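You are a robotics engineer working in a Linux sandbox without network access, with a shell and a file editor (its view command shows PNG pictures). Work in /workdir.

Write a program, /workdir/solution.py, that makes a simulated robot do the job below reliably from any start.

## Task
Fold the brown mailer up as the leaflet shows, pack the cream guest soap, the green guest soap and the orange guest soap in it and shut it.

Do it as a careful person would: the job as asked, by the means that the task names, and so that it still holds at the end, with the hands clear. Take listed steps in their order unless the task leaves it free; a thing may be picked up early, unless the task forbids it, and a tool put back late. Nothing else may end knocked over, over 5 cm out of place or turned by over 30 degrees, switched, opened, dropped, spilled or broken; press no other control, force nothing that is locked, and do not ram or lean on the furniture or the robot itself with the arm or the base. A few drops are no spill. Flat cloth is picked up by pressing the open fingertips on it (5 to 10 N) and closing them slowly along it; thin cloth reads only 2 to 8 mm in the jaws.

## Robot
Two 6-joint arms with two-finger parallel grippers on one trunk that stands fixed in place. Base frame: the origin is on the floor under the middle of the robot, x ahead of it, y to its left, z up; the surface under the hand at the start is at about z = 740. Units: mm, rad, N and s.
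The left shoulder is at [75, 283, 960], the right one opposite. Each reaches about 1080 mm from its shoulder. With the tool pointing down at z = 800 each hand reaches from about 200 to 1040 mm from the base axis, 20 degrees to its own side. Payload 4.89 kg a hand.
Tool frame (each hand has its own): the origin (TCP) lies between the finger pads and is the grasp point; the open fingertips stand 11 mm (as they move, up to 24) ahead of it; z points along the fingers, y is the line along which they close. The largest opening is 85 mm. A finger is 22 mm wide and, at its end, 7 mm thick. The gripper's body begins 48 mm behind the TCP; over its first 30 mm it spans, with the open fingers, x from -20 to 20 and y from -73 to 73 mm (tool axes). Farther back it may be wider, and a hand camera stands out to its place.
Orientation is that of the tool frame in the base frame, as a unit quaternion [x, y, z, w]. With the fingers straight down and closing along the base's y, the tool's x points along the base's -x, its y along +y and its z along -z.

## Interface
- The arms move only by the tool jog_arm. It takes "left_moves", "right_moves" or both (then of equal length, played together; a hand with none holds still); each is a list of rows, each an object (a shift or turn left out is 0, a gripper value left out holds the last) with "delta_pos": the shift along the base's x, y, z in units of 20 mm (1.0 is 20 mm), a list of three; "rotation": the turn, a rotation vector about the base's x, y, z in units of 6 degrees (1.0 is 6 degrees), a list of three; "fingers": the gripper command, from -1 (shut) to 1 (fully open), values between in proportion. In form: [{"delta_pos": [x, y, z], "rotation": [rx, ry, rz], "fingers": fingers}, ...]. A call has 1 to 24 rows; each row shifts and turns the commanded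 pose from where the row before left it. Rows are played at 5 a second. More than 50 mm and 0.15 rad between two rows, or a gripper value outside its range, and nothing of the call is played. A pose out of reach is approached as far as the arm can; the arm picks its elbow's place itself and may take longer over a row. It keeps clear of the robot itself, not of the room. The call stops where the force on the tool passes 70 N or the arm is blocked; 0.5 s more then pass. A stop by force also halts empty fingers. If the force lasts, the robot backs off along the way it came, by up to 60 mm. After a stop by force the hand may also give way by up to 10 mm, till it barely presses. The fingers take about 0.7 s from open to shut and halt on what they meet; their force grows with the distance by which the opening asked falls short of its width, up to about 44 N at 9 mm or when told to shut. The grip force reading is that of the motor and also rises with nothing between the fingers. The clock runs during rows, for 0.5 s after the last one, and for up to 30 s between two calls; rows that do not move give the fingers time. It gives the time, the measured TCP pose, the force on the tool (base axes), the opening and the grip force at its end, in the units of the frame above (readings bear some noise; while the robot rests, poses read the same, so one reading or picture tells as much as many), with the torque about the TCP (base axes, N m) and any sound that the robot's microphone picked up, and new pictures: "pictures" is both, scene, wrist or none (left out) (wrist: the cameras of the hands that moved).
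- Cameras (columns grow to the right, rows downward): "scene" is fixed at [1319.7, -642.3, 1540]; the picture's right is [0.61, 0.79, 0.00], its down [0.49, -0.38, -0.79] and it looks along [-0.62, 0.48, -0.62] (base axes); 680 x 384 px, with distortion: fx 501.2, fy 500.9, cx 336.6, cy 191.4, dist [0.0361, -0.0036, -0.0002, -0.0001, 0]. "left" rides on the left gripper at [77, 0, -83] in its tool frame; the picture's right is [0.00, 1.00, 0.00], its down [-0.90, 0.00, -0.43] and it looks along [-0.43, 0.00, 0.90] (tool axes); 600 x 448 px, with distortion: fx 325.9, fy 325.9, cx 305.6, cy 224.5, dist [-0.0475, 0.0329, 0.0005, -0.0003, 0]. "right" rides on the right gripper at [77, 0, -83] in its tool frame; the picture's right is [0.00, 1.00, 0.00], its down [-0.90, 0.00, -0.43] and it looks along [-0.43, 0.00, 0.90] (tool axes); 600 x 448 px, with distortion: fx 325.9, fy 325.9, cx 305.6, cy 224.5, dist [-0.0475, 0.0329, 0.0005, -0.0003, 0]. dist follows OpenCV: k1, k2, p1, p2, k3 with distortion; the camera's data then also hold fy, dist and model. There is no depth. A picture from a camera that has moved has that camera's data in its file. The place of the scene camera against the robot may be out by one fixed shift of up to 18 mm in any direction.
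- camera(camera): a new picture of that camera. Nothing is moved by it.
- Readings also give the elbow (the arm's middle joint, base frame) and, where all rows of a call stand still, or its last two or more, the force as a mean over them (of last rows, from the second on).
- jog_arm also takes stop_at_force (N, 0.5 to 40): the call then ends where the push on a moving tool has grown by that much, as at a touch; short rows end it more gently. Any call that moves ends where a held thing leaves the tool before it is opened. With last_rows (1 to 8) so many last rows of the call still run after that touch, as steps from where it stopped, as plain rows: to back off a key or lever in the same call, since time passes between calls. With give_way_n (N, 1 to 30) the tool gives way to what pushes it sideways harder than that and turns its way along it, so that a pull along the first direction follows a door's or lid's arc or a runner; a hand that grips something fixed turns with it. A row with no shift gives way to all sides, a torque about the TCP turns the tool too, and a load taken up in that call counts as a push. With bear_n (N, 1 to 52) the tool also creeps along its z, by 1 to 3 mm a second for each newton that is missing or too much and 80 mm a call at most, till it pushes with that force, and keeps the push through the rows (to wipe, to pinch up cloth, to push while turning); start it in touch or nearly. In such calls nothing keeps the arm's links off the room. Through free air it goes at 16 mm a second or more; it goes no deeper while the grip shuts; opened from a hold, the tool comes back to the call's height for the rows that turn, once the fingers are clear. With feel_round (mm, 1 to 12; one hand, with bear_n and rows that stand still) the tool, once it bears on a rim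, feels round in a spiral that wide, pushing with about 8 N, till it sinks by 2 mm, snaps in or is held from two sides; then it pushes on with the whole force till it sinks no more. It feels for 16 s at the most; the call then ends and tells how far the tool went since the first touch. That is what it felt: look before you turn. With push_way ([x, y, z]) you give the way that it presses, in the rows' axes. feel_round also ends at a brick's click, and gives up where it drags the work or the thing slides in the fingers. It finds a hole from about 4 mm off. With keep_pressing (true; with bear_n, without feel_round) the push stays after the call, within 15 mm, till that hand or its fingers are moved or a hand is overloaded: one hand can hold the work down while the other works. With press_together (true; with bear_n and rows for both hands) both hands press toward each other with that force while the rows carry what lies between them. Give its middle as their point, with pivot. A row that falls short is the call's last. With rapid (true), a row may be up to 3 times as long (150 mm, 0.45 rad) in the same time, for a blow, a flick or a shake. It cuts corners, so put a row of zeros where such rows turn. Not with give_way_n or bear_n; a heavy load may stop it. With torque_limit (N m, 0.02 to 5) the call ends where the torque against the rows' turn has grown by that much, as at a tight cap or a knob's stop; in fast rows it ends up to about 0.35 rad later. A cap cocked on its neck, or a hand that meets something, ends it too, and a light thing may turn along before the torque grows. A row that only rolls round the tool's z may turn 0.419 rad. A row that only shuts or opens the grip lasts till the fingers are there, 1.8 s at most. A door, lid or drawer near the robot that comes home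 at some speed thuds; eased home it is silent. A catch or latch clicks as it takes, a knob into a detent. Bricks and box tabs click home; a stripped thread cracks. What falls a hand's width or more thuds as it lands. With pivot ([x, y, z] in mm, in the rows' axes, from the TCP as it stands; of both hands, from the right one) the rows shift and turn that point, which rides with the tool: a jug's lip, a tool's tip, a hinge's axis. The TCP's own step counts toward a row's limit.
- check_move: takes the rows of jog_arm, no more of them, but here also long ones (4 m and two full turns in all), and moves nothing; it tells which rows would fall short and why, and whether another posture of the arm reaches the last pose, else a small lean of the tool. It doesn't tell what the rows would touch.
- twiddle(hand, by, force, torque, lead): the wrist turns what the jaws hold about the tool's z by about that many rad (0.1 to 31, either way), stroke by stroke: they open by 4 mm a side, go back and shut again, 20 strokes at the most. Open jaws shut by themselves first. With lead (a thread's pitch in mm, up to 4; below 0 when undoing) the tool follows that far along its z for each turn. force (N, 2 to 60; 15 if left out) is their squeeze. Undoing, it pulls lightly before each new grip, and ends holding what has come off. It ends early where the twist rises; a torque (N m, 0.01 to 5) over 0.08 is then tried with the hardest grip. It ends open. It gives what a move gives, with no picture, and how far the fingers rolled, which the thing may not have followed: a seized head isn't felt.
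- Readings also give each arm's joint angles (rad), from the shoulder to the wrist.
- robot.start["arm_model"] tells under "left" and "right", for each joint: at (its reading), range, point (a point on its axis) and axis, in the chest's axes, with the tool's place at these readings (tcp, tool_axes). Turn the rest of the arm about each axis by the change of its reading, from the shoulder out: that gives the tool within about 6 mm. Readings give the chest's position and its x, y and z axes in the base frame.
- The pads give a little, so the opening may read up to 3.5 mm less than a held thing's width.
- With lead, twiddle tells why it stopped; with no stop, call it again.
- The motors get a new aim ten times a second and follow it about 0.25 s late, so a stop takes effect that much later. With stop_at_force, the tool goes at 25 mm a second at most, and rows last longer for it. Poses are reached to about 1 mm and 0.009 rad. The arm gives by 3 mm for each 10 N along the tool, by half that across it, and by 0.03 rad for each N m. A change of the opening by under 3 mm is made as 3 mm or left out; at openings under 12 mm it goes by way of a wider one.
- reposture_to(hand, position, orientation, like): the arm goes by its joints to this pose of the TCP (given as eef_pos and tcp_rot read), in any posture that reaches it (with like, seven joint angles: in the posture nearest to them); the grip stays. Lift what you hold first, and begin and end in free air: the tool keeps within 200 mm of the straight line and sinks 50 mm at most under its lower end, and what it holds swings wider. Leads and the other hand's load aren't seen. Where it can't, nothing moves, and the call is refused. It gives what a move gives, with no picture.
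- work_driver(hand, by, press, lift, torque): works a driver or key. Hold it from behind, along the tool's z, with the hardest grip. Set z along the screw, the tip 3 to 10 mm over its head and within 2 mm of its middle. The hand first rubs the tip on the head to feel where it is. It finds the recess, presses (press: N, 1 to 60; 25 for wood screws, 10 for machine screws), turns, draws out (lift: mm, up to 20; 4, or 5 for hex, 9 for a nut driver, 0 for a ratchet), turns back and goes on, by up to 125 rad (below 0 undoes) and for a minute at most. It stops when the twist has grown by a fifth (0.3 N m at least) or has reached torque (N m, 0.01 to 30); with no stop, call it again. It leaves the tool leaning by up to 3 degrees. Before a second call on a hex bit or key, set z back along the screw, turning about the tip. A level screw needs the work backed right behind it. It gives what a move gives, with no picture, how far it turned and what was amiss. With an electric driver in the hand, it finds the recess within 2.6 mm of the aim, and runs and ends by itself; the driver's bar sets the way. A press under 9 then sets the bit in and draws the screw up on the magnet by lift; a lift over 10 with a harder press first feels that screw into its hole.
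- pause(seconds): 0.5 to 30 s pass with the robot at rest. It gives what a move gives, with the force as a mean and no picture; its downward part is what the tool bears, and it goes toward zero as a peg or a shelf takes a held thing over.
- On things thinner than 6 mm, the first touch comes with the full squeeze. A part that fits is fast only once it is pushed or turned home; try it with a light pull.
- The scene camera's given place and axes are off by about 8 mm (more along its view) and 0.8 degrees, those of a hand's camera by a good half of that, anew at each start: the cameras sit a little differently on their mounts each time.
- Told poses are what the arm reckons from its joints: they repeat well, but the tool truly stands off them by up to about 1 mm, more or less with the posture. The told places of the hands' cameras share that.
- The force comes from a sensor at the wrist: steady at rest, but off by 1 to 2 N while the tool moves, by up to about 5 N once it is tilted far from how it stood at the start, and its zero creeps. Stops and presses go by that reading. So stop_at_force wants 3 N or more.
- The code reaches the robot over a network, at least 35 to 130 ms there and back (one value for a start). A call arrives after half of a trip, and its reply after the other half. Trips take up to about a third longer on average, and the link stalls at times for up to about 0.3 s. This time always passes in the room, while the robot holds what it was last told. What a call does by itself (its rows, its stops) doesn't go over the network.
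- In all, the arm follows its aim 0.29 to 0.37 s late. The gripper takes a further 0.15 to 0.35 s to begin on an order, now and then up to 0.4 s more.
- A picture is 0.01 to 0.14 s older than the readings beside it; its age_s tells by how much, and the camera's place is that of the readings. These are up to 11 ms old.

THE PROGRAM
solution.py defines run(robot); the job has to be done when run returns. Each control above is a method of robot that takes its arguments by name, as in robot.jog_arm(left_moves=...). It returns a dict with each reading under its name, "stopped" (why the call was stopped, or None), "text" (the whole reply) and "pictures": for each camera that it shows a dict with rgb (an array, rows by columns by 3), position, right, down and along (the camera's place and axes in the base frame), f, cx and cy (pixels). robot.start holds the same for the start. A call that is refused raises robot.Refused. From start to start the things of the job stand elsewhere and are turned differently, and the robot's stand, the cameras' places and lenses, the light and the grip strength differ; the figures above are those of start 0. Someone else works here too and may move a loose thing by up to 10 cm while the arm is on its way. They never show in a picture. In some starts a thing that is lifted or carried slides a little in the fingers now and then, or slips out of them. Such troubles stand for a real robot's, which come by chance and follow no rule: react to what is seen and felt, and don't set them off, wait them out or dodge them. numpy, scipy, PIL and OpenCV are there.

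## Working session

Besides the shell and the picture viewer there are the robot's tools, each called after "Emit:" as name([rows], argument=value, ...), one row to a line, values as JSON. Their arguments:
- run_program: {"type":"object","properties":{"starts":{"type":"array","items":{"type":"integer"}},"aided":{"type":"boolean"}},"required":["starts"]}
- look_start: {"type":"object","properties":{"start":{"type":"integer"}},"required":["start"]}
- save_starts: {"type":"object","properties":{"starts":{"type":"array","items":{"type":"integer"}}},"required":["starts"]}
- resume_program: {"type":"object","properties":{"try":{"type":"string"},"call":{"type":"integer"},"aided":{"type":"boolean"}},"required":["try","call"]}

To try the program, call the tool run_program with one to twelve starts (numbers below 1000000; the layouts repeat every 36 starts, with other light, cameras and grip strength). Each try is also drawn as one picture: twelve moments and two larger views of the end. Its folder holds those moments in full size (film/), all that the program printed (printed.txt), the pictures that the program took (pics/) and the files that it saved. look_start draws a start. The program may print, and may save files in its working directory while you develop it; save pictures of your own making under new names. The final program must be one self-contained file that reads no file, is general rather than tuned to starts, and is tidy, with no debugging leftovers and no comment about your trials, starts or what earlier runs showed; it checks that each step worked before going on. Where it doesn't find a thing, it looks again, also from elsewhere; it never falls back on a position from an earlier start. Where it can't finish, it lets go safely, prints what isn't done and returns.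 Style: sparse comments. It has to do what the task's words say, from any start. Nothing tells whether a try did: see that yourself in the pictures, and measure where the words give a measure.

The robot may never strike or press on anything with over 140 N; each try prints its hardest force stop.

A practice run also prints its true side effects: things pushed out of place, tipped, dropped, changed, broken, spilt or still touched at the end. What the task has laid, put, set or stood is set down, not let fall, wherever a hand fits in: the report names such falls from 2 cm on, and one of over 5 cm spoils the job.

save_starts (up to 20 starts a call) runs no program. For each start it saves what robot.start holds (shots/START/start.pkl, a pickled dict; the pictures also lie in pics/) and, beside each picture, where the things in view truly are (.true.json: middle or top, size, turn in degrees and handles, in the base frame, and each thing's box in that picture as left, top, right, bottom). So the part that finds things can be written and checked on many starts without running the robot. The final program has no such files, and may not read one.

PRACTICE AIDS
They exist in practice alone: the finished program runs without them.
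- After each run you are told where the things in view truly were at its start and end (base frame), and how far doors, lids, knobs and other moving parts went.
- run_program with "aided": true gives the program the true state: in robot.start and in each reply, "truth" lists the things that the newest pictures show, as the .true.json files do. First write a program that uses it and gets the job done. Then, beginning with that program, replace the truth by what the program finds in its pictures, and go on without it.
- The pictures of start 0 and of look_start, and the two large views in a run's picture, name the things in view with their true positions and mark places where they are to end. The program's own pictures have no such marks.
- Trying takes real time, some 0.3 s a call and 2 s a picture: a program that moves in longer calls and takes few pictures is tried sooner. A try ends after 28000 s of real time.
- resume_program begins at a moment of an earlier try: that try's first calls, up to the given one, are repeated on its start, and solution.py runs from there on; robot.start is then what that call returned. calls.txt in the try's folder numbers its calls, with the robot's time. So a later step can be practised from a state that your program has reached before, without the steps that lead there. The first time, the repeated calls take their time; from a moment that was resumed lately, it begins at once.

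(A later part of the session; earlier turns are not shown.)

```bash
cd /workdir; ls; wc -l dev/src/*.py
```

```text
dev
pics
runs
shots
solution.py
start0
v
   39 dev/src/a_head.py
   72 dev/src/b_model.py
  126 dev/src/c_view.py
  123 dev/src/d_find.py
  196 dev/src/e_hands.py
   82 dev/src/f_paths.py
   90 dev/src/g_plan.py
  638 dev/src/h_job.py
 1366 total
```

```bash
cd /workdir; cat dev/src/a_head.py dev/src/b_model.py dev/src/c_view.py
```

```text
"""Fold the mailer, pack the three soaps and shut it.

Box frame: origin on the table under the middle of the mailer's floor, x toward its front wall, y to the left.
A waypoint is (x, y, z of the fingertips, yaw, lean toward x, lean toward y, opening) in mm and degrees;
at yaw 0 the jaws close along y and the camera rides on the -x side.
Hand moves are written for the left side of the box and mirrored for the right.
"""
import re

import cv2
import numpy as np
from scipy import ndimage
from scipy.optimize import least_squares
from scipy.spatial import cKDTree
from scipy.spatial.transform import Rotation

LEFT, RIGHT = 1, -1
NAME = {LEFT: 'left', RIGHT: 'right'}
TABLE = 740.0


class Trouble(Exception):
    """The job cannot go on."""


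def vec(*values):
    return np.array(values, float)


def cos_sin(degrees):
    return np.cos(np.radians(degrees)), np.sin(np.radians(degrees))


def placed(points, place):
    """Box-frame points in the base frame; place is (x, y, yaw)."""
    c, s = cos_sin(place[2])
    return np.asarray(points, float) @ vec([c, s, 0], [-s, c, 0], [0, 0, 1]) + [place[0], place[1], TABLE]


# ---------------------------------------------------------------- the mailer

CARD = 3.0


def make_panels():
    """name: (parent, point on the crease, folding axis, outline as it lies flat)"""
    def across(half):
        return half + [(x, -y) for x, y in half[::-1]]

    def along(half):
        return half + [(-x, y) for x, y in half[::-1]]

    ear = [(59.5, 95), (108, 95), (106, 120), (92, 146.5), (59.5, 146.5)]
    wing = [(-113, 87), (-116, 95), (-122, 105), (-133, 116), (-146, 124), (-160, 131), (-198, 131), (-212, 87)]
    panels = {
        'floor': (None, None, None, across([(-56.5, 98), (56.5, 98)])),
        'front': ('floor', (56.5, 0), (0, -1, 0), across([(56.5, 95), (108, 95)])),
        'back': ('floor', (-56.5, 0), (0, 1, 0), across([(-109.5, 95), (-56.5, 95)])),
        'lid': ('back', (-109.5, 0), (0, 1, 0), across([(-218.5, 87), (-109.5, 87)])),
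        'flap': ('lid', (-218.5, 0), (0, 1, 0), across([(-265, 64), (-260, 76), (-247, 82), (-218.5, 82)])),
    }
    sides = [
        ('front ear', 'front', 95, ear),
        ('back ear', 'back', 95, [(-x, y) for x, y in ear]),
        ('wing', 'lid', 87, wing),
        ('outer wall', 'floor', 98, along([(58, 98), (58, 151)])),
        ('wall top', 'outer wall', 151, along([(55, 151), (55, 158)])),
        ('inner wall', 'wall top', 158, along([(53.5, 158), (51.5, 209)])),
    ]
    for side, word in NAME.items():
        for name, parent, crease, outline in sides:
            panels[f'{word} {name}'] = (parent if parent in panels else f'{word} {parent}', (0, side * crease),
                                        (side, 0, 0), [(x, side * y) for x, y in outline])
    return panels


PANELS = make_panels()


def panel_frames(angles):
    frames = {}
    for name, (parent, crease, axis, _) in PANELS.items():
        if parent is None:
            frames[name] = np.eye(3), np.zeros(3)
            continue
        turn = cv2.Rodrigues(np.radians(angles.get(name, 0.0)) * vec(*axis))[0]
        pivot = vec(*crease, CARD / 2)
        rotation, shift = frames[parent]
        frames[name] = rotation @ turn, rotation @ (pivot - turn @ pivot) + shift
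    return frames


def on_panel(frame, flat, height):
    return np.column_stack([flat, np.full(len(flat), height)]) @ frame[0].T + frame[1]


def rim(outline, spacing):
    """Points along an outline, clear of its corners, and the direction at each."""
    corners = np.array(outline, float)
    points, directions = [], []
    for a, b in zip(corners, np.roll(corners, -1, 0)):
        length = np.linalg.norm(b - a)
        count = max(int(length / spacing), 1)
        points += [a + (b - a) * (i + 0.5) / count for i in range(count)]
        directions += [(b - a) / length] * count
    return np.array(points), np.array(directions)


RIMS = {name: rim(panel[3], 6) for name, panel in PANELS.items()}


# ---------------------------------------------------------------- pictures

def sample(image, pixels, outside=0.0):
    rows, columns = pixels[..., 1], pixels[..., 0]
    return ndimage.map_coordinates(image, [rows, columns], order=1, cval=outside)


class View:
    """A picture; mount is the camera's offset (mm) and twist (degrees) from its told pose."""

    def __init__(self, picture, mount):
        self.data, self.mount = picture, mount
        self.position = vec(*picture['position'])
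        self.axes = vec(picture['right'], picture['down'], picture['along'])
        self.rgb = cv2.GaussianBlur(np.asarray(picture['rgb'], np.float32), (0, 0), 0.7)
        light = self.rgb.sum(2)
        self.brown = (self.rgb[..., 0] - self.rgb[..., 2]) / (light + 20)
        self.grey = np.log(light / 3 + 20)
        bright = light > 0.16 * np.percentile(light, 90)
        self.table = np.percentile(self.brown[bright], 25)
        self.lit = (bright | (self.brown > self.table + 0.08)).astype(np.float32)
        self.detail = np.abs(self.grey - cv2.GaussianBlur(self.grey, (0, 0), 1.4))

    def project(self, points, mount=None):
        mount = self.mount if mount is None else mount
        twist = cv2.Rodrigues(np.radians(mount[3:]))[0]
        local = ((points - self.position) @ self.axes.T - mount[:3]) @ twist
        x, y = (np.clip(local[..., i] / np.maximum(local[..., 2], 1.0), -1.6, 1.6) for i in (0, 1))
        k1, k2, p1, p2, k3 = self.data['dist']
        r = x * x + y * y
        gain = 1 + r * (k1 + r * (k2 + r * k3))
        u = x * gain + 2 * p1 * x * y + p2 * (r + 2 * x * x)
        v = y * gain + 2 * p2 * x * y + p1 * (r + 2 * y * y)
        return np.stack([self.data['f'] * u + self.data['cx'], self.data['fy'] * v + self.data['cy']], -1)

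    def from_above(self, image, xs, ys, height=0.0, outside=0.0):
        x, y = np.meshgrid(xs, ys, indexing='ij')
        return sample(image, self.project(np.stack([x, y, np.full_like(x, TABLE + height)], -1)), outside)


def outline_matches(view, place, angles, reach):
    """Pairs points of the mailer's outline with card-to-table edges found within reach pixels of them."""
    frames = panel_frames(angles)
    cover = np.zeros(view.brown.shape, np.uint8)
    found = []
    for name, panel in PANELS.items():
        def seen(flat, height):
            return view.project(placed(on_panel(frames[name], flat, height), place))
        corners = np.vstack([seen(panel[3], 0), seen(panel[3], CARD)])
        cv2.fillConvexPoly(cover, cv2.convexHull((corners * 16).astype(np.int32)), 1, shift=4)
        if name in ('floor', 'back'):
            continue
        flat, direction = RIMS[name]
        low, high = seen(flat, 0), seen(flat, CARD)
        normal = (seen(flat + direction, 0) - low) @ vec([0, 1], [-1, 0])
        normal /= np.linalg.norm(normal, axis=1, keepdims=True) + 1e-9
        normal *= np.sign(((low + high - 2 * corners.mean(0)) * normal).sum(1))[:, None]
        upper = ((high - low) * normal).sum(1) > 0
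        found.append((name, np.column_stack([flat, upper * CARD]), np.where(upper[:, None], high, low), normal))
    cover = cover.astype(np.float32)
    steps = np.arange(-reach - 3, reach + 3.1, 0.5)
    matches = []
    for name, flat, pixels, normal in found:
        free = sum(sample(cover, pixels + d * normal, 1.0) for d in (2, 4, 6)) < 0.5
        line = pixels[:, None] + steps[:, None] * normal[:, None]
        drop = -ndimage.gaussian_filter1d(sample(view.brown, line), 2.0, axis=1, order=1) * 5
        drop *= ndimage.minimum_filter1d(sample(view.lit, line), 13, axis=1)
        best = drop[:, 6:-6].argmax(1) + 6
        good = free & (drop[np.arange(len(best)), best] > 0.03)
        rise = ndimage.gaussian_filter1d(sample(view.rgb[..., 2], line), 2.0, axis=1, order=1)
        best = np.where(np.abs(np.arange(len(steps)) - best[:, None] - 1) <= 4, rise, 0)[:, 1:-1].argmax(1) + 1
        before, peak, after = (rise[np.arange(len(best)), best + i] for i in (-1, 0, 1))
        good &= (peak > 1) & (peak >= before) & (peak >= after)
        offset = steps[best] + 0.25 * (after - before) / (2 * peak - before - after + 1e-9)
        edge = pixels + offset[:, None] * normal
        if good.any():
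            matches.append((name, flat[good], edge[good], normal[good]))
    return matches


def fit_mailer(views, place, angles, loose=(), calibrate=False, known=False):
    """Refines the mailer's place, the loose angles and, to calibrate, the camera mount shared by the views.

    Gives the place, the angles and the outline points (box frame) that lie on edges in the pictures.
    """
    start = vec(*place, *[angles.get(name, 0.0) for name in loose], *(views[0].mount if calibrate else ()))
    spread = vec(*vec(30, 30, 8) * (0.002 if known else 1), *[12] * len(loose), *[3, 3, 3, 0.4, 0.4, 0.4] * calibrate)

    def state(x):
        return x[:3], {**angles, **dict(zip(loose, x[3:]))}, x[-6:] if calibrate else None

    def misses(x):
        here, bent, mount = state(x)
        frames = panel_frames(bent)
        points, errors = [np.zeros((0, 3))], [np.zeros(0)]
        for view, matches in zip(views, matched):
            if matches:
                points.append(np.vstack([flat @ frames[name][0].T + frames[name][1] for name, flat, _, _ in matches]))
                edges, normals = (np.vstack([match[i] for match in matches]) for i in (2, 3))
                errors.append(((view.project(placed(points[-1], here), mount) - edges) * normals).sum(1))
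        return np.vstack(points), np.concatenate(errors)

    x, limits = start, (start - 7 * spread, start + 7 * spread)
    for reach in (16, 10, 5, 3):
        matched = [outline_matches(view, *state(x)[:2], reach) for view in views]
        x = least_squares(lambda x: np.concatenate([misses(x)[1], (x - start) / spread]), x, bounds=limits,
                          loss='cauchy', f_scale=reach / 4, x_scale=spread, ftol=1e-5).x
        if calibrate:
            views[0].mount[:] = x[-6:]
    points, errors = misses(x)
    return *state(x)[:2], points[np.abs(errors) < 1.5]


def edge_angle(view, place, angles, name):
    """The angle at which an upright panel's top edge lies on the dashes of the fluting; 0 if none show."""
    crease, axis, outline = PANELS[name][1:]
    flat = rim(outline, 0.7)[0]
    flat = flat[np.abs((flat - crease) @ [axis[1], axis[0]]) > 8]
    ripples = {0: 0.075}
    for angle in range(-29, 110, 3):
        frame = panel_frames({**angles, name: angle})[name]
        heights = on_panel(frame, flat, 0)[:, 2]
        top = flat[heights > heights.max() - 14]
        lines = sample(view.grey, view.project(placed([on_panel(frame, top, h) for h in (0, CARD / 2, CARD)], place)))
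        ripples[angle] = np.median(np.abs(lines - ndimage.gaussian_filter1d(lines, 4, axis=1)), 1).max()
    return max(ripples, key=ripples.get)
```

```bash
cd /workdir; cat dev/src/d_find.py dev/src/e_hands.py
```

```text
def search_mailer(view, centre, span, yaws, angles):
    """The place near centre where the mailer's shape best covers brown and is ringed by table."""
    card = np.clip((view.brown - view.table - 0.08) / 0.04, -1, 1) * view.lit
    frames = panel_frames(angles)
    inside = []
    for name, panel in PANELS.items():
        flat = rim(panel[3], 40)[0]
        inside.append(on_panel(frames[name], 0.8 * flat + 0.2 * flat.mean(0), CARD))
    inside = np.vstack(inside)
    grid = np.mgrid[-320:180:22, -264:265:22, 0:1].reshape(3, -1).T
    gap = cKDTree(inside[:, :2]).query(grid[:, :2])[0]
    ring = grid[(gap > 32) & (gap < 50) & (np.linalg.norm(grid[:, :2], axis=1) > 60)]
    shifts = np.mgrid[-span:span + 1:12, -span:span + 1:12, 0:1].reshape(3, -1).T
    best = (-np.inf, None)
    for yaw in yaws:
        within, around = (sample(card, view.project(shifts[:, None] + placed(points, (*centre, yaw)))).mean(1)
                          for points in (inside, ring))
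        score = within - around
        if score.max() > best[0]:
            best = score.max(), vec(*(shifts[score.argmax(), :2] + centre), yaw)
    return best


def survey_table(views, place):
    """The table's near edge, and points of what else stands on it."""
    cell = 3.0
    xs, ys = place[0] + np.arange(-560, 200, cell), place[1] + np.arange(-400, 620, cell)
    blank = np.zeros((len(xs), len(ys)), np.uint8)
    for panel in PANELS.values():
        corners = placed([(*corner, 0) for corner in panel[3]], place)[:, :2]
        cv2.fillConvexPoly(blank, ((corners - [xs[0], ys[0]])[:, ::-1] / cell).round().astype(np.int32), 1)
    apart = ndimage.distance_transform_edt(blank == 0) * cell
    sharp, steps = np.zeros(blank.shape, bool), np.zeros(len(xs))
    for view in views:
        hand, _ = ndimage.label(view.lit == 0)
        hand = ndimage.binary_dilation(np.isin(hand, hand[-1][hand[-1] > 0]), iterations=12)
        sharp |= view.from_above(view.detail * ~hand, xs, ys) > 0.04
        lane = view.from_above(view.grey, xs, place[1] + np.arange(-120, 120, cell), outside=np.nan)
        rise = np.median(np.abs(np.roll(lane, 2, 0) - np.roll(lane, -2, 0)), 1)
        steps = np.fmax(steps, rise * (xs < place[0] - 290))
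    if not (steps > 0.25).any():
        return None, None
    first = np.flatnonzero(steps > 0.25)[-1]
    edge = xs[max(first - 3, 0) + steps[max(first - 3, 0):first + 1].argmax()]
    sharp &= (apart > 9) & (xs > edge + 20)[:, None]
    groups, _ = ndimage.label(ndimage.binary_dilation(sharp, iterations=2))
    sharp &= np.bincount(groups[sharp & (apart > 25)], minlength=groups.max() + 1)[groups] > 60
    rows, columns = np.nonzero(sharp)
    return edge, np.column_stack([xs[rows], ys[columns]])


# Tints are (red over blue, green over both), with the table as white.
SOAPS = {'cream': (0.08, -0.02), 'green': (0.13, 0.29), 'orange': (0.75, -0.05)}
BAND_TINT, TRAY_TINT = (0.31, 0.01), (0.0, -0.04)


def match_soap(view, centre, span, colour_match):
    """The best score for a soap's banded top near centre, and its place with the yaw of its length.

    colour_match(rgb) gives a function that scores every spot from masks of the ends, the band and the whole window.
    """
    cell, half = (2.0, 25) if span < 150 else (3.0, 17)
    xs, ys = (centre[i] + np.arange(-span - 52, span + 53, cell) for i in (0, 1))
    white = np.percentile(view.rgb[(view.lit > 0) & (view.brown < view.table + 0.03)], 75, axis=0)
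    rgb = np.dstack([view.from_above(view.rgb[..., i] / white[i], xs, ys, 25) for i in range(3)]).astype(np.float32)
    colour_score = colour_match(rgb)
    down, across = np.gradient(np.log(cv2.GaussianBlur(rgb, (0, 0), 0.6) + 0.1), cell, axis=(0, 1))
    edges = ((down + 1j * across) ** 2).sum(2)
    edges /= np.abs(edges) + 0.02 ** 2
    x, y = np.mgrid[-half:half + 1, -half:half + 1] * cell
    best = (-np.inf, None)
    for yaw in range(-90, 90, int(2 * cell)):
        c, s = cos_sin(yaw)
        along, across = np.abs(c * x + s * y), np.abs(c * y - s * x)
        top, band = (np.clip(0.5 - d / cell, 0, 1) for d in (np.maximum(along - 35, across - 23), along - 17))
        ends, seams, sides = (np.clip(1 - np.abs(d) / cell, 0, 1) for d in (along - 35, along - 17, across - 23))
        lines = (ends + 1.5 * seams) * (across < 21) - sides * (along < 33)
        score = 0.6 * colour_score(top * (1 - band), top * band, (along < 42) & (across < 30))
        score += 0.4 * cv2.filter2D((edges * (c - 1j * s) ** 2).real, -1, lines / np.abs(lines).sum())
        score = score[half:-half, half:-half]
        i, j = np.unravel_index(score.argmax(), score.shape)
        if score[i, j] > best[0]:
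            best = score[i, j], vec(xs[i + half], ys[j + half], yaw)
    return best


def mean_over(image, mask):
    return cv2.filter2D(image, -1, mask / mask.sum())


def find_soap(view, colour, centre, span):
    """A soap on the tray or the table."""
    def colour_match(rgb):
        tints = (rgb @ vec([1, -0.5], [0, 1], [-1, -0.5])).astype(np.float32)
        apart = {name: np.linalg.norm(tints - tint, axis=2) for name, tint in {**SOAPS, 'band': BAND_TINT}.items()}
        foreign = [apart[name] < apart['band'] - 0.06 for name in ('green', 'orange') if name != colour]
        unfit = ((rgb.max(2) < 0.2) | np.any(foreign, 0)).astype(np.float32)

        def score(ends, band, window):
            pattern = ends[..., None] * (vec(*SOAPS[colour]) - TRAY_TINT) + band[..., None] * (vec(*BAND_TINT) - TRAY_TINT)
            pattern -= pattern[window].mean(0)
            energy = (pattern[window] ** 2).sum(1).mean()
            spread = (mean_over(tints ** 2, window) - mean_over(tints, window) ** 2).sum(2)
            match = sum(cv2.filter2D(tints[..., i], -1, pattern[..., i] * window / window.sum()) for i in (0, 1))
            gain = np.clip(match / energy, 0.3, 1.25)
            return (2 * gain * match - gain ** 2 * energy) / (spread + 0.05 * energy) - 2 * mean_over(unfit, ends + band)
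        return score
    return match_soap(view, centre, span, colour_match)


def find_packed(view, colour, place):
    """A soap in the shade of the box, told by how its colour differs from the card's."""
    def colour_match(rgb):
        x, y = np.indices(rgb.shape[:2]) * 2.0 - len(rgb) + 1
        c, s = cos_sin(place[2])
        inside = (np.abs(c * x + s * y) < 54) & (np.abs(c * y - s * x) < 90)
        red, green, blue = np.log(cv2.GaussianBlur(rgb, (0, 0), 0.8) + 0.04).transpose(2, 0, 1)
        greener, bluer, brighter = (d - np.percentile(d[inside], 50) for d in (green - red, blue - red, red))
        own = {'cream': (bluer > 0.25) & (greener < 0.36) & (brighter > 0.35), 'green': greener > 0.36,
               'orange': (greener < -0.2) & (brighter > 0)}[colour]
        own = (own & inside).astype(np.float32)
        return lambda ends, band, window: 1.5 * (mean_over(own, ends) - mean_over(own, window - ends)) - 0.5
    return match_soap(view, place[:2], 70, colour_match)
# ---------------------------------------------------------------- the hands

DOWN = Rotation.from_quat([0, 1, 0, 0])


def attitude(yaw, lean_x, lean_y):
    return Rotation.from_rotvec([-lean_y, lean_x, 0], degrees=True) * Rotation.from_euler('z', yaw, degrees=True) * DOWN


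def tip_length(opening):
    return np.sqrt(57.5 ** 2 - (opening / 2 - 5.7) ** 2) - 33.2


def tool_pose(way):
    rotation = attitude(*way[3:6])
    return way[:3] - tip_length(way[6]) * rotation.apply([0, 0, 1]), rotation


def turned(way, degrees):
    c, s = cos_sin(degrees)
    x, y, z, yaw, lean_x, lean_y, opening = way
    return vec(c * x - s * y, s * x + c * y, z, yaw + degrees, c * lean_x - s * lean_y, s * lean_x + c * lean_y, opening)


def in_base(way, place):
    return shifted(turned(way, place[2]), place[0], place[1], TABLE)


def in_box(way, place):
    return turned(shifted(way, -place[0], -place[1], -TABLE), -place[2])


def shifted(way, x=0.0, y=0.0, z=0.0):
    return vec(*way) + [x, y, z, 0, 0, 0, 0]


def raised(way, z):
    return vec(*way[:2], z, *way[3:])


def opened(way, opening):
    return vec(*way[:6], opening)


def backed(way, distance):
    return shifted(way, *-distance * attitude(*way[3:6]).apply([0, 0, 1]))


def mirrored(way, side):
    return vec(*way) * [1, side, 1, side, 1, side, 1]


def arm_joints(side, way):
    """Heading of the arm's plane, how far the arm is stretched, and balls (x, y, z, radius) along its outer part."""
    tcp, rotation = tool_pose(way)
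    along = rotation.apply([0, 0, 1])
    base, wrist = vec(60, 420 * side, 960), tcp - 242 * along
    dx, dy = (wrist - base)[:2]
    heading = np.arctan2(dy, dx) + side * np.arcsin(134 / max(np.hypot(dx, dy), 140))
    ahead, aside = vec(np.cos(heading), np.sin(heading), 0), vec(-np.sin(heading), np.cos(heading), 0)
    link = np.cross(along, aside)
    knee = wrist - 100 * link / np.linalg.norm(link)
    end = knee + side * 127 * aside
    stretch = np.hypot((end - base) @ ahead, end[2] - base[2])
    lift = (np.arctan2(end[2] - base[2], (end - base) @ ahead)
            + np.arccos(min((425 ** 2 + stretch ** 2 - 392 ** 2) / (850 * stretch), 1)))
    elbow = base + 425 * (np.cos(lift) * ahead + vec(0, 0, np.sin(lift)))
    links = [(tcp - 60 * along, wrist), (wrist, knee), (knee, end + side * 20 * aside), (end, elbow)]
    return np.degrees(heading), stretch, np.vstack([np.linspace(a, b, 12) for a, b in links])


class Blocked(Trouble):
    """A hand ran into something."""


class Hands:
    """Plays waypoints. A hand keeps its aim between moves, so an aim inside the work keeps pressing."""

    def __init__(self, robot):
        self.robot, self.reply = robot, robot.start
        self.place = vec(0, 0, 0)
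        self.mounts = {side: np.zeros(6) for side in NAME}
        self.aim = {side: vec(0, 0, 0, 0, 0, 0, min(self.width(side), 85)) for side in NAME}
        self.aim = {side: self.measured(side) for side in NAME}
        self.clicks, self.blocked = 0, RIGHT

    def width(self, side):
        return self.reply[NAME[side] + '_grip_width']

    def force(self, side):
        return turned(vec(*self.reply[NAME[side] + '_force'], 0, 0, 0, 0), -self.place[2])[:3]

    def measured(self, side):
        rotation = Rotation.from_quat(self.reply[NAME[side] + '_tcp_rot'])
        along = rotation.apply([0, 0, 1])
        lean = -along[:2] / max(np.hypot(*along[:2]), 1e-9) * np.degrees(np.arccos(np.clip(-along[2], -1, 1)))
        yaw = -(attitude(0, *lean).inv() * rotation).as_rotvec(degrees=True)[2]
        aim = self.aim[side]
        tips = vec(*self.reply[NAME[side] + '_eef_pos']) + tip_length(aim[6]) * along
        return vec(*tips, aim[3] + (yaw - aim[3] + 180) % 360 - 180, *lean, aim[6])

    def here(self, side):
        return in_box(self.aim[side], self.place)

    def move(self, side, ways, **options):
        """Moves one hand along waypoints that are written for the left side."""
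        return self.go(**{NAME[side]: [mirrored(way, side) for way in ways]}, **options)

    def go(self, left=None, right=None, step=40.0, settle=0, carrying=False, jolts=0, **options):
        """Gives False if a carried thing was lost on the way. A few jolts to the idle hand are ridden out."""
        paths = {side: [self.aim[side]] + [in_base(way, self.place) for way in ways]
                 for side, ways in ((LEFT, left), (RIGHT, right)) if ways}
        todo = {side: [] for side in paths}
        for i in range(1, max(map(len, paths.values()))):
            legs = {side: (path[min(i, len(path)) - 1], path[min(i, len(path) - 1)]) for side, path in paths.items()}
            count = max(max(np.linalg.norm(tool_pose(b)[0] - tool_pose(a)[0]) / step,
                            (abs(b[3] - a[3]) + np.linalg.norm(b[4:6] - a[4:6])) / 8, 1) for a, b in legs.values())
            for side, (a, b) in legs.items():
                todo[side] += list(np.linspace(a, b, int(np.ceil(count - 1e-6)) + 1)[1:])
        todo = {side: ways + ways[-1:] * settle for side, ways in todo.items()}
        return self.play(todo, options, dict(step=step, carrying=carrying, jolts=jolts))

    def play(self, todo, options, manner):
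        while any(todo.values()):
            rows = {NAME[side] + '_moves': [self.row(a, b) for a, b in zip([self.aim[side]] + ways, ways[:24])]
                    for side, ways in todo.items()}
            self.reply = self.robot.jog_arm(**rows, **options)
            self.clicks += sum(line.count('click') for line in self.reply['text'].splitlines() if 'heard' in line)
            stop = self.reply['stopped'] or ''
            short = {side: text for side in todo for key, text in self.reply.items()
                     if f'{NAME[side]} hand out of reach' in key}
            report = stop + ''.join(short.values())
            done = int(re.search(r'row (\d+)|$', report).group(1) or 24)
            idle = {side: [self.aim[side]] for side in NAME if side not in todo}
            self.aim.update({side: ways[:done][-1] for side, ways in todo.items()})
            todo = {side: ways[done:] or [self.aim[side]] * bool(stop) for side, ways in todo.items()}
            if not report:
                continue
            # A stop sets both aims back to where the hands are, falling short only that hand's.
            self.aim.update({side: self.measured(side) for side in (NAME if stop else short)})
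            if not stop and any(todo.values()) and manner['jolts'] < 6:
                return self.resume(todo, **{**manner, 'jolts': manner['jolts'] + 0.3}, **options)
            lost, jolted = 'left the tool' in stop, any(f'({NAME[side]} hand)' in stop for side in idle)
            if stop and manner['jolts'] < 7:
                self.resume({side: ways for side, ways in idle.items() if self.pressing(side, ways[0])},
                            step=6, settle=1, jolts=max(manner['jolts'] + 1, 4))
            if lost and manner['carrying']:
                return False
            if (lost or jolted) and manner['jolts'] < 6:
                return self.resume(todo, **{**manner, 'jolts': manner['jolts'] + 1}, **options)
            if any(todo.values()) or float(re.search(r'short by ([\d.]+)|$', report).group(1) or 0) > 20:
                self.blocked = min(todo)
                raise Blocked(report)
        return True

    def pressing(self, side, aim):
        return np.linalg.norm((aim - self.aim[side])[:3]) > 3

    def resume(self, ways, **options):
        ways = {NAME[side]: [in_box(way, self.place) for way in ways[side]] for side in ways}
        return self.go(**ways, **options) if ways else True

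    @staticmethod
    def row(a, b):
        (start, was), (end, now) = tool_pose(a), tool_pose(b)
        return dict(delta_pos=((end - start) / 20).tolist(),
                    rotation=((now * was.inv()).as_rotvec(degrees=True) / 6).tolist(),
                    fingers=float(np.clip((b[6] - 43.1) / 42.3, -1, 1)))

    def wait(self, seconds):
        self.reply = self.robot.pause(seconds=seconds)

    def view(self, side):
        return View(self.robot.camera(camera=NAME[side])['pictures'][NAME[side]], self.mounts[side])

    def travel(self, side, way, height=240.0):
        """Up, across and down to a waypoint."""
        here = self.here(side)
        height = max(height, here[2], way[2])
        self.go(**{NAME[side]: [raised(here, height), raised(way, height), way]})

    def park(self, side):
        y, z = (560, 240) if side == LEFT else (self.place[1] - 320, 330)
        self.travel(side, in_box(vec(480, y, TABLE + z, -60 * side, 0, 0, 60), self.place))

    def hold(self, side, way, force, push=(0, 0)):
        """Pins the mailer to the table from just above the waypoint, ready for a push along the table."""
        self.go(**{NAME[side]: [shifted(way, z=14)]})
        rest = self.force(side)
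        self.go(**{NAME[side]: [shifted(way, z=-5)]}, step=10, settle=1)
        missing = vec(-push[0], -push[1], force) - (self.force(side) - rest)
        self.go(**{NAME[side]: [shifted(self.here(side), *-missing / [3.5, 3.5, 2.2])]}, settle=1)
        if (self.force(side) - rest)[2] < force / 2:
            raise Blocked('nothing to hold the mailer by')
```

```bash
cd /workdir; cat dev/src/f_paths.py dev/src/g_plan.py
```

```text
# ---------------------------------------------------------------- paths

ABOVE = vec(50, 0, 255, 0, 16, 0, 85)
BEHIND = vec(-73, 0, 306, 0, 0, 0, 85)
# Views from three sides tell how a hand's camera truly sits.
ROUND = [(-170, 0, 290, 0, 0, 0, 85), (-95, 40, 290, -90, 0, 0, 85), (-95, -40, 290, 90, 0, 0, 85)]

ON_LID = vec(-150, 60, 0, -45, 0, 30, 0)
BEHIND_FRONT = vec(-22, 67, 0, -90, -10, 25, 0)
BEFORE_BACK = vec(0, 75, 0, -90, 25, 20, 0)
ON_SIDE = vec(0, 178, 0, -90, 0, 20, 76)
ON_FLOOR = vec(5, 35, 0, -90, 7, 6, 0)
ON_WALL = vec(8, 102, 55, -90, 0, 20, 46)
UPRIGHT_ON_WALL = vec(14, 95, 57, -90, 0, 0, 30)

SLOTS = [vec(-2, -52, 16, -180, 8, 12, 46), vec(-2, 52, 16, -180, 8, -12, 46), vec(-2, 0, 24, -180, 8, 0, 46)]

# Creases spring back by two fifths, so whatever has to stand square is folded to about 150 degrees.
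EARS = {
    'back ear': [(-88, 136, 16, -110, 0, 32, 0), (-60, 138, 16, -110, 0, 32, 0), (-40, 135, 16, -120, 5, 30, 0),
                 (-24, 122, 15, -135, 12, 25, 0), (-19, 102, 14, -145, 15, 20, 0), (-19, 82, 12, -150, 18, 12, 0),
                 (-23, 68, 11, -150, 20, 8, 0), (-27, 62, 11, -150, 20, 5, 0)],
    'front ear': [(88, 134, 18, -150, 0, 0, 0), (60, 136, 16, -150, 0, 0, 0), (40, 135, 14, -150, 0, 5, 0),
                  (22, 124, 12, -150, 0, 10, 0), (16, 106, 12, -150, 0, 10, 0), (15, 86, 10, -150, 5, 5, 0),
                  (16, 70, 9, -150, 5, 0, 0), (19, 65, 9, -150, 5, 0, 0)],
}
WING = [(-80, 111, 92, -130, 0, 32, 0), (-57, 120, 92, -135, 0, 32, 0), (-40, 116, 92, -145, 8, 30, 0),
        (-28, 105, 92, -150, 15, 25, 0), (-22, 89, 92, -150, 20, 20, 0), (-25, 75, 92, -150, 24, 16, 0),
        (-33, 63, 92, -150, 26, 14, 0)]
# (lid, flap, mm along the flap, lean) while the lid is brought down
TUCK = [(18, 86, 37, 0), (32, 90, 37, 0), (45, 97, 37, 0), (56, 107, 37, 6), (63, 115, 36, 10), (67, 116, 34, 11),
        (73, 112, 27, 10), (78, 106, 19, 6)]


def fingertip(distance, z, direction, aside, yaw, lean=0.0):
    """Shut fingers whose inner tip edge lies at a distance from the origin, leaning outward."""
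    c, s = cos_sin(lean)
    way = turned(vec(distance + 11 * c, aside, z - 11 * s, 0, lean, 0, 0), direction)
    way[3] = yaw
    return way


def on_long_wall(angle, direction, y, lean=0.0):
    c, s = cos_sin(angle)
    return fingertip(56.5 + 44 * c + 1.5 * s, 1.5 + 44 * s - 1.5 * c, direction, y * cos_sin(direction)[0], 0, lean)


def pinching_flap(back, flap, y, radius=162.0):
    """The grip on the flap while back wall and lid stand in line at an angle."""
    c, s = cos_sin(back)
    flap_c, flap_s = cos_sin(back + flap)
    return vec(-56.5 - radius * c - 18.5 * flap_c, y, 1.5 + radius * s + 18.5 * flap_s, 90, back + flap - 90, 0, 0)


def jaws(inner, outer, z, lean=0):
    """Fingers on either side of a side wall."""
    return vec(0, (inner + outer) / 2, z, -180, 0, lean, (outer - inner) / cos_sin(lean)[0])


def within_reach(way, leaning=False):
    """A base-frame waypoint of the left hand, moved or leaned toward the shoulder as far as need be."""
    inward = vec(60, 420) - way[:2]
    inward /= np.linalg.norm(inward)
    while arm_joints(LEFT, way)[1] > 803:
        way = way + (vec(0, 0, 0, 0, *inward, 0) if leaning else vec(*5 * inward, 0, 0, 0, 0, 0))
    return way


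def soap_grip(soap, yaw, endwise):
    """As near to the yaw as may be, leaning toward the camera as the hand will have to in the box."""
    turn, z, opening = (90, 15, 85) if endwise else (0, 11, 64)
    yaw += (soap[2] + turn - yaw + 90) % 180 - 90
    return within_reach(vec(*soap[:2], TABLE + z, yaw, *-8 * vec(*cos_sin(yaw)), opening), leaning=True)


def tucking(lid, flap, along, lean=0.0, yaw=0.0, opening=0.0, ahead=0.0):
    """The hand with its point so far ahead of the flap's face, along mm from the flap's crease."""
    c, s = cos_sin(90 - lid)
    flap_c, flap_s = cos_sin(90 - lid - flap)
    x, z = -55.6 + 109 * c + along * flap_c - 1.5 * flap_s, 54.5 + 109 * s + along * flap_s + 1.5 * flap_c
    ahead -= opening / 2
    return vec(x + ahead * cos_sin(lean)[0], 0, z - ahead * cos_sin(lean)[1], yaw, lean, 0, opening)
# ---------------------------------------------------------------- where to work

# Footprints as (rear, front, half width)
FLAT_SHAPE = [(-58, 58, 211), (-220, 108, 147)]
WALLED_SHAPE = [(-58, 58, 211), (-70, 70, 147)]
BOX_SHAPE = [(-62, 62, 100)]


def flat_poses():
    ways = [pinching_flap(20, 40, -15), pinching_flap(114, 10, -15), fingertip(118, 0, 0, -24, 0), ABOVE]
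    return [(RIGHT, way) for way in ways] + [(LEFT, way) for way in (BEFORE_BACK, ON_SIDE, *ROUND[:2])]


def side_poses(side):
    ways = [*EARS['back ear'][:6], *EARS['front ear'][:5], jaws(185, 185, 20), jaws(80, 80, 20),
            fingertip(218, 0, 90, 0, -90), ON_WALL]
    return [(side, way) for way in ways] + [(-side, ON_FLOOR), (RIGHT, raised(ABOVE, 330))]


def last_poses():
    ways = [shifted(WING[0], y=50, z=20), WING[0], WING[2], shifted(WING[3], y=30)]
    return ([(side, way) for side in NAME for way in ways] + [(LEFT, way) for way in (ON_WALL, *SLOTS)]
            + [(RIGHT, UPRIGHT_ON_WALL), (RIGHT, raised(ABOVE, 330))])


class Room:
    """The table's near edge, the leaflet on the right and the low things around the blank."""

    def __init__(self, edge, things, place):
        self.edge, self.things, self.start = edge, things, place
        right = things[(things[:, 1] < place[1] - 100) & (things[:, 0] < place[0] + 60)]
        self.leaflet = right[(right @ [0.4, 1]).argmax()] if len(right) > 100 else vec(0, -1000)
        left = things[things[:, 1] > place[1] + 100]
        self.tray = np.median(left, 0) if len(left) > 100 else place[:2] + [-50, 350]
        # The leaflet is a tent, 265 mm high and 190 mm deep.
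        self.tent = cKDTree(np.vstack([np.linspace((foot, 0), (-124, 265), 40) for foot in (0, -190)])
                            + [self.leaflet[0], TABLE])

    def lane(self, x, y, shape, margin=25):
        """The range of y near y in which the mailer fits at x; a single value where it is tight."""
        low, high = -np.inf, np.inf
        for rear, front, half in shape:
            beside = self.things[(self.things[:, 0] > x + rear - margin) & (self.things[:, 0] < x + front + margin), 1]
            low = max(low, beside[beside < y].max(initial=-np.inf) + half + margin)
            high = min(high, beside[beside > y].min(initial=np.inf) - half - margin)
        return (low, high) if low < high else ((low + high) / 2,) * 2

    def route(self, start, goal, shape):
        """Places on the way to the goal: along the gap between the things, and across where it is widest."""
        if goal[0] > start[0]:
            return self.route(goal, start, shape)[::-1]
        places, y = [], start[1]
        for x in np.linspace(start[0], goal[0], int((start[0] - goal[0]) / 12) + 2):
            y = np.clip(min(y + 4, max(goal[1], y)), *self.lane(x, y, shape))
            places.append(vec(x, y, 0))
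        last = np.clip(goal[1], *self.lane(x, y, shape))
        return places + [vec(x, step, 0) for step in np.linspace(y, last, int(abs(last - y) / 20) + 2)[1:]]

    def flat_place(self, start):
        """Within easy reach of both arms, with as much room at the sides as there is."""
        def merit(goal):
            place = self.route(start, goal, FLAT_SHAPE)[-1]
            aside = abs(place[1] - start[1] - 30) + abs(place[0] - 620) / 2
            return min(self.margin(place, flat_poses(), FLAT_SHAPE), 20) - 0.05 * aside

        xs = np.arange(start[0] - 20, min(self.edge + 140, start[0] - 21), -15)
        return max(((x, start[1] + y) for x in xs for y in (30, 60, 90)), key=merit)

    def margin(self, place, poses, shape):
        """The least room in mm that the arms have to their limits and the leaflet, and the mailer to other things."""
        x, y = (self.things - place[:2]).T
        margins = [np.hypot(np.maximum(0, np.maximum(rear - x, x - front)), np.maximum(0, np.abs(y) - half))
                   .min(initial=99) - 12 for rear, front, half in shape]
        for side, way in poses:
            way = in_base(mirrored(way, side), place)
            heading, stretch, balls = arm_joints(side, way)
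            margins += [stretch - 152, 810 - stretch, 5 * (175 - abs(way[3] - heading))]
            if side == RIGHT:
                beside = np.maximum(balls[:, 1] - self.leaflet[1], 0)
                margins.append(np.hypot(self.tent.query(balls[:, [0, 2]])[0], beside).min() - 44)
        return min(margins)

    def best_place(self, now, poses, shape):
        """A place near the table's edge that suits the poses; the present one if it will do."""
        def merit(place):
            return min(self.margin(place, poses, shape), 30) - 0.02 * np.linalg.norm(place[:2] - now[:2])

        best = max((vec(self.edge + x, y, 0) for x in (58, 90, 120, 160) for y in range(-100, 300, 12)), key=merit)
        return now if abs(now[2]) < 4 and merit(now) > merit(best) - 8 else best
```

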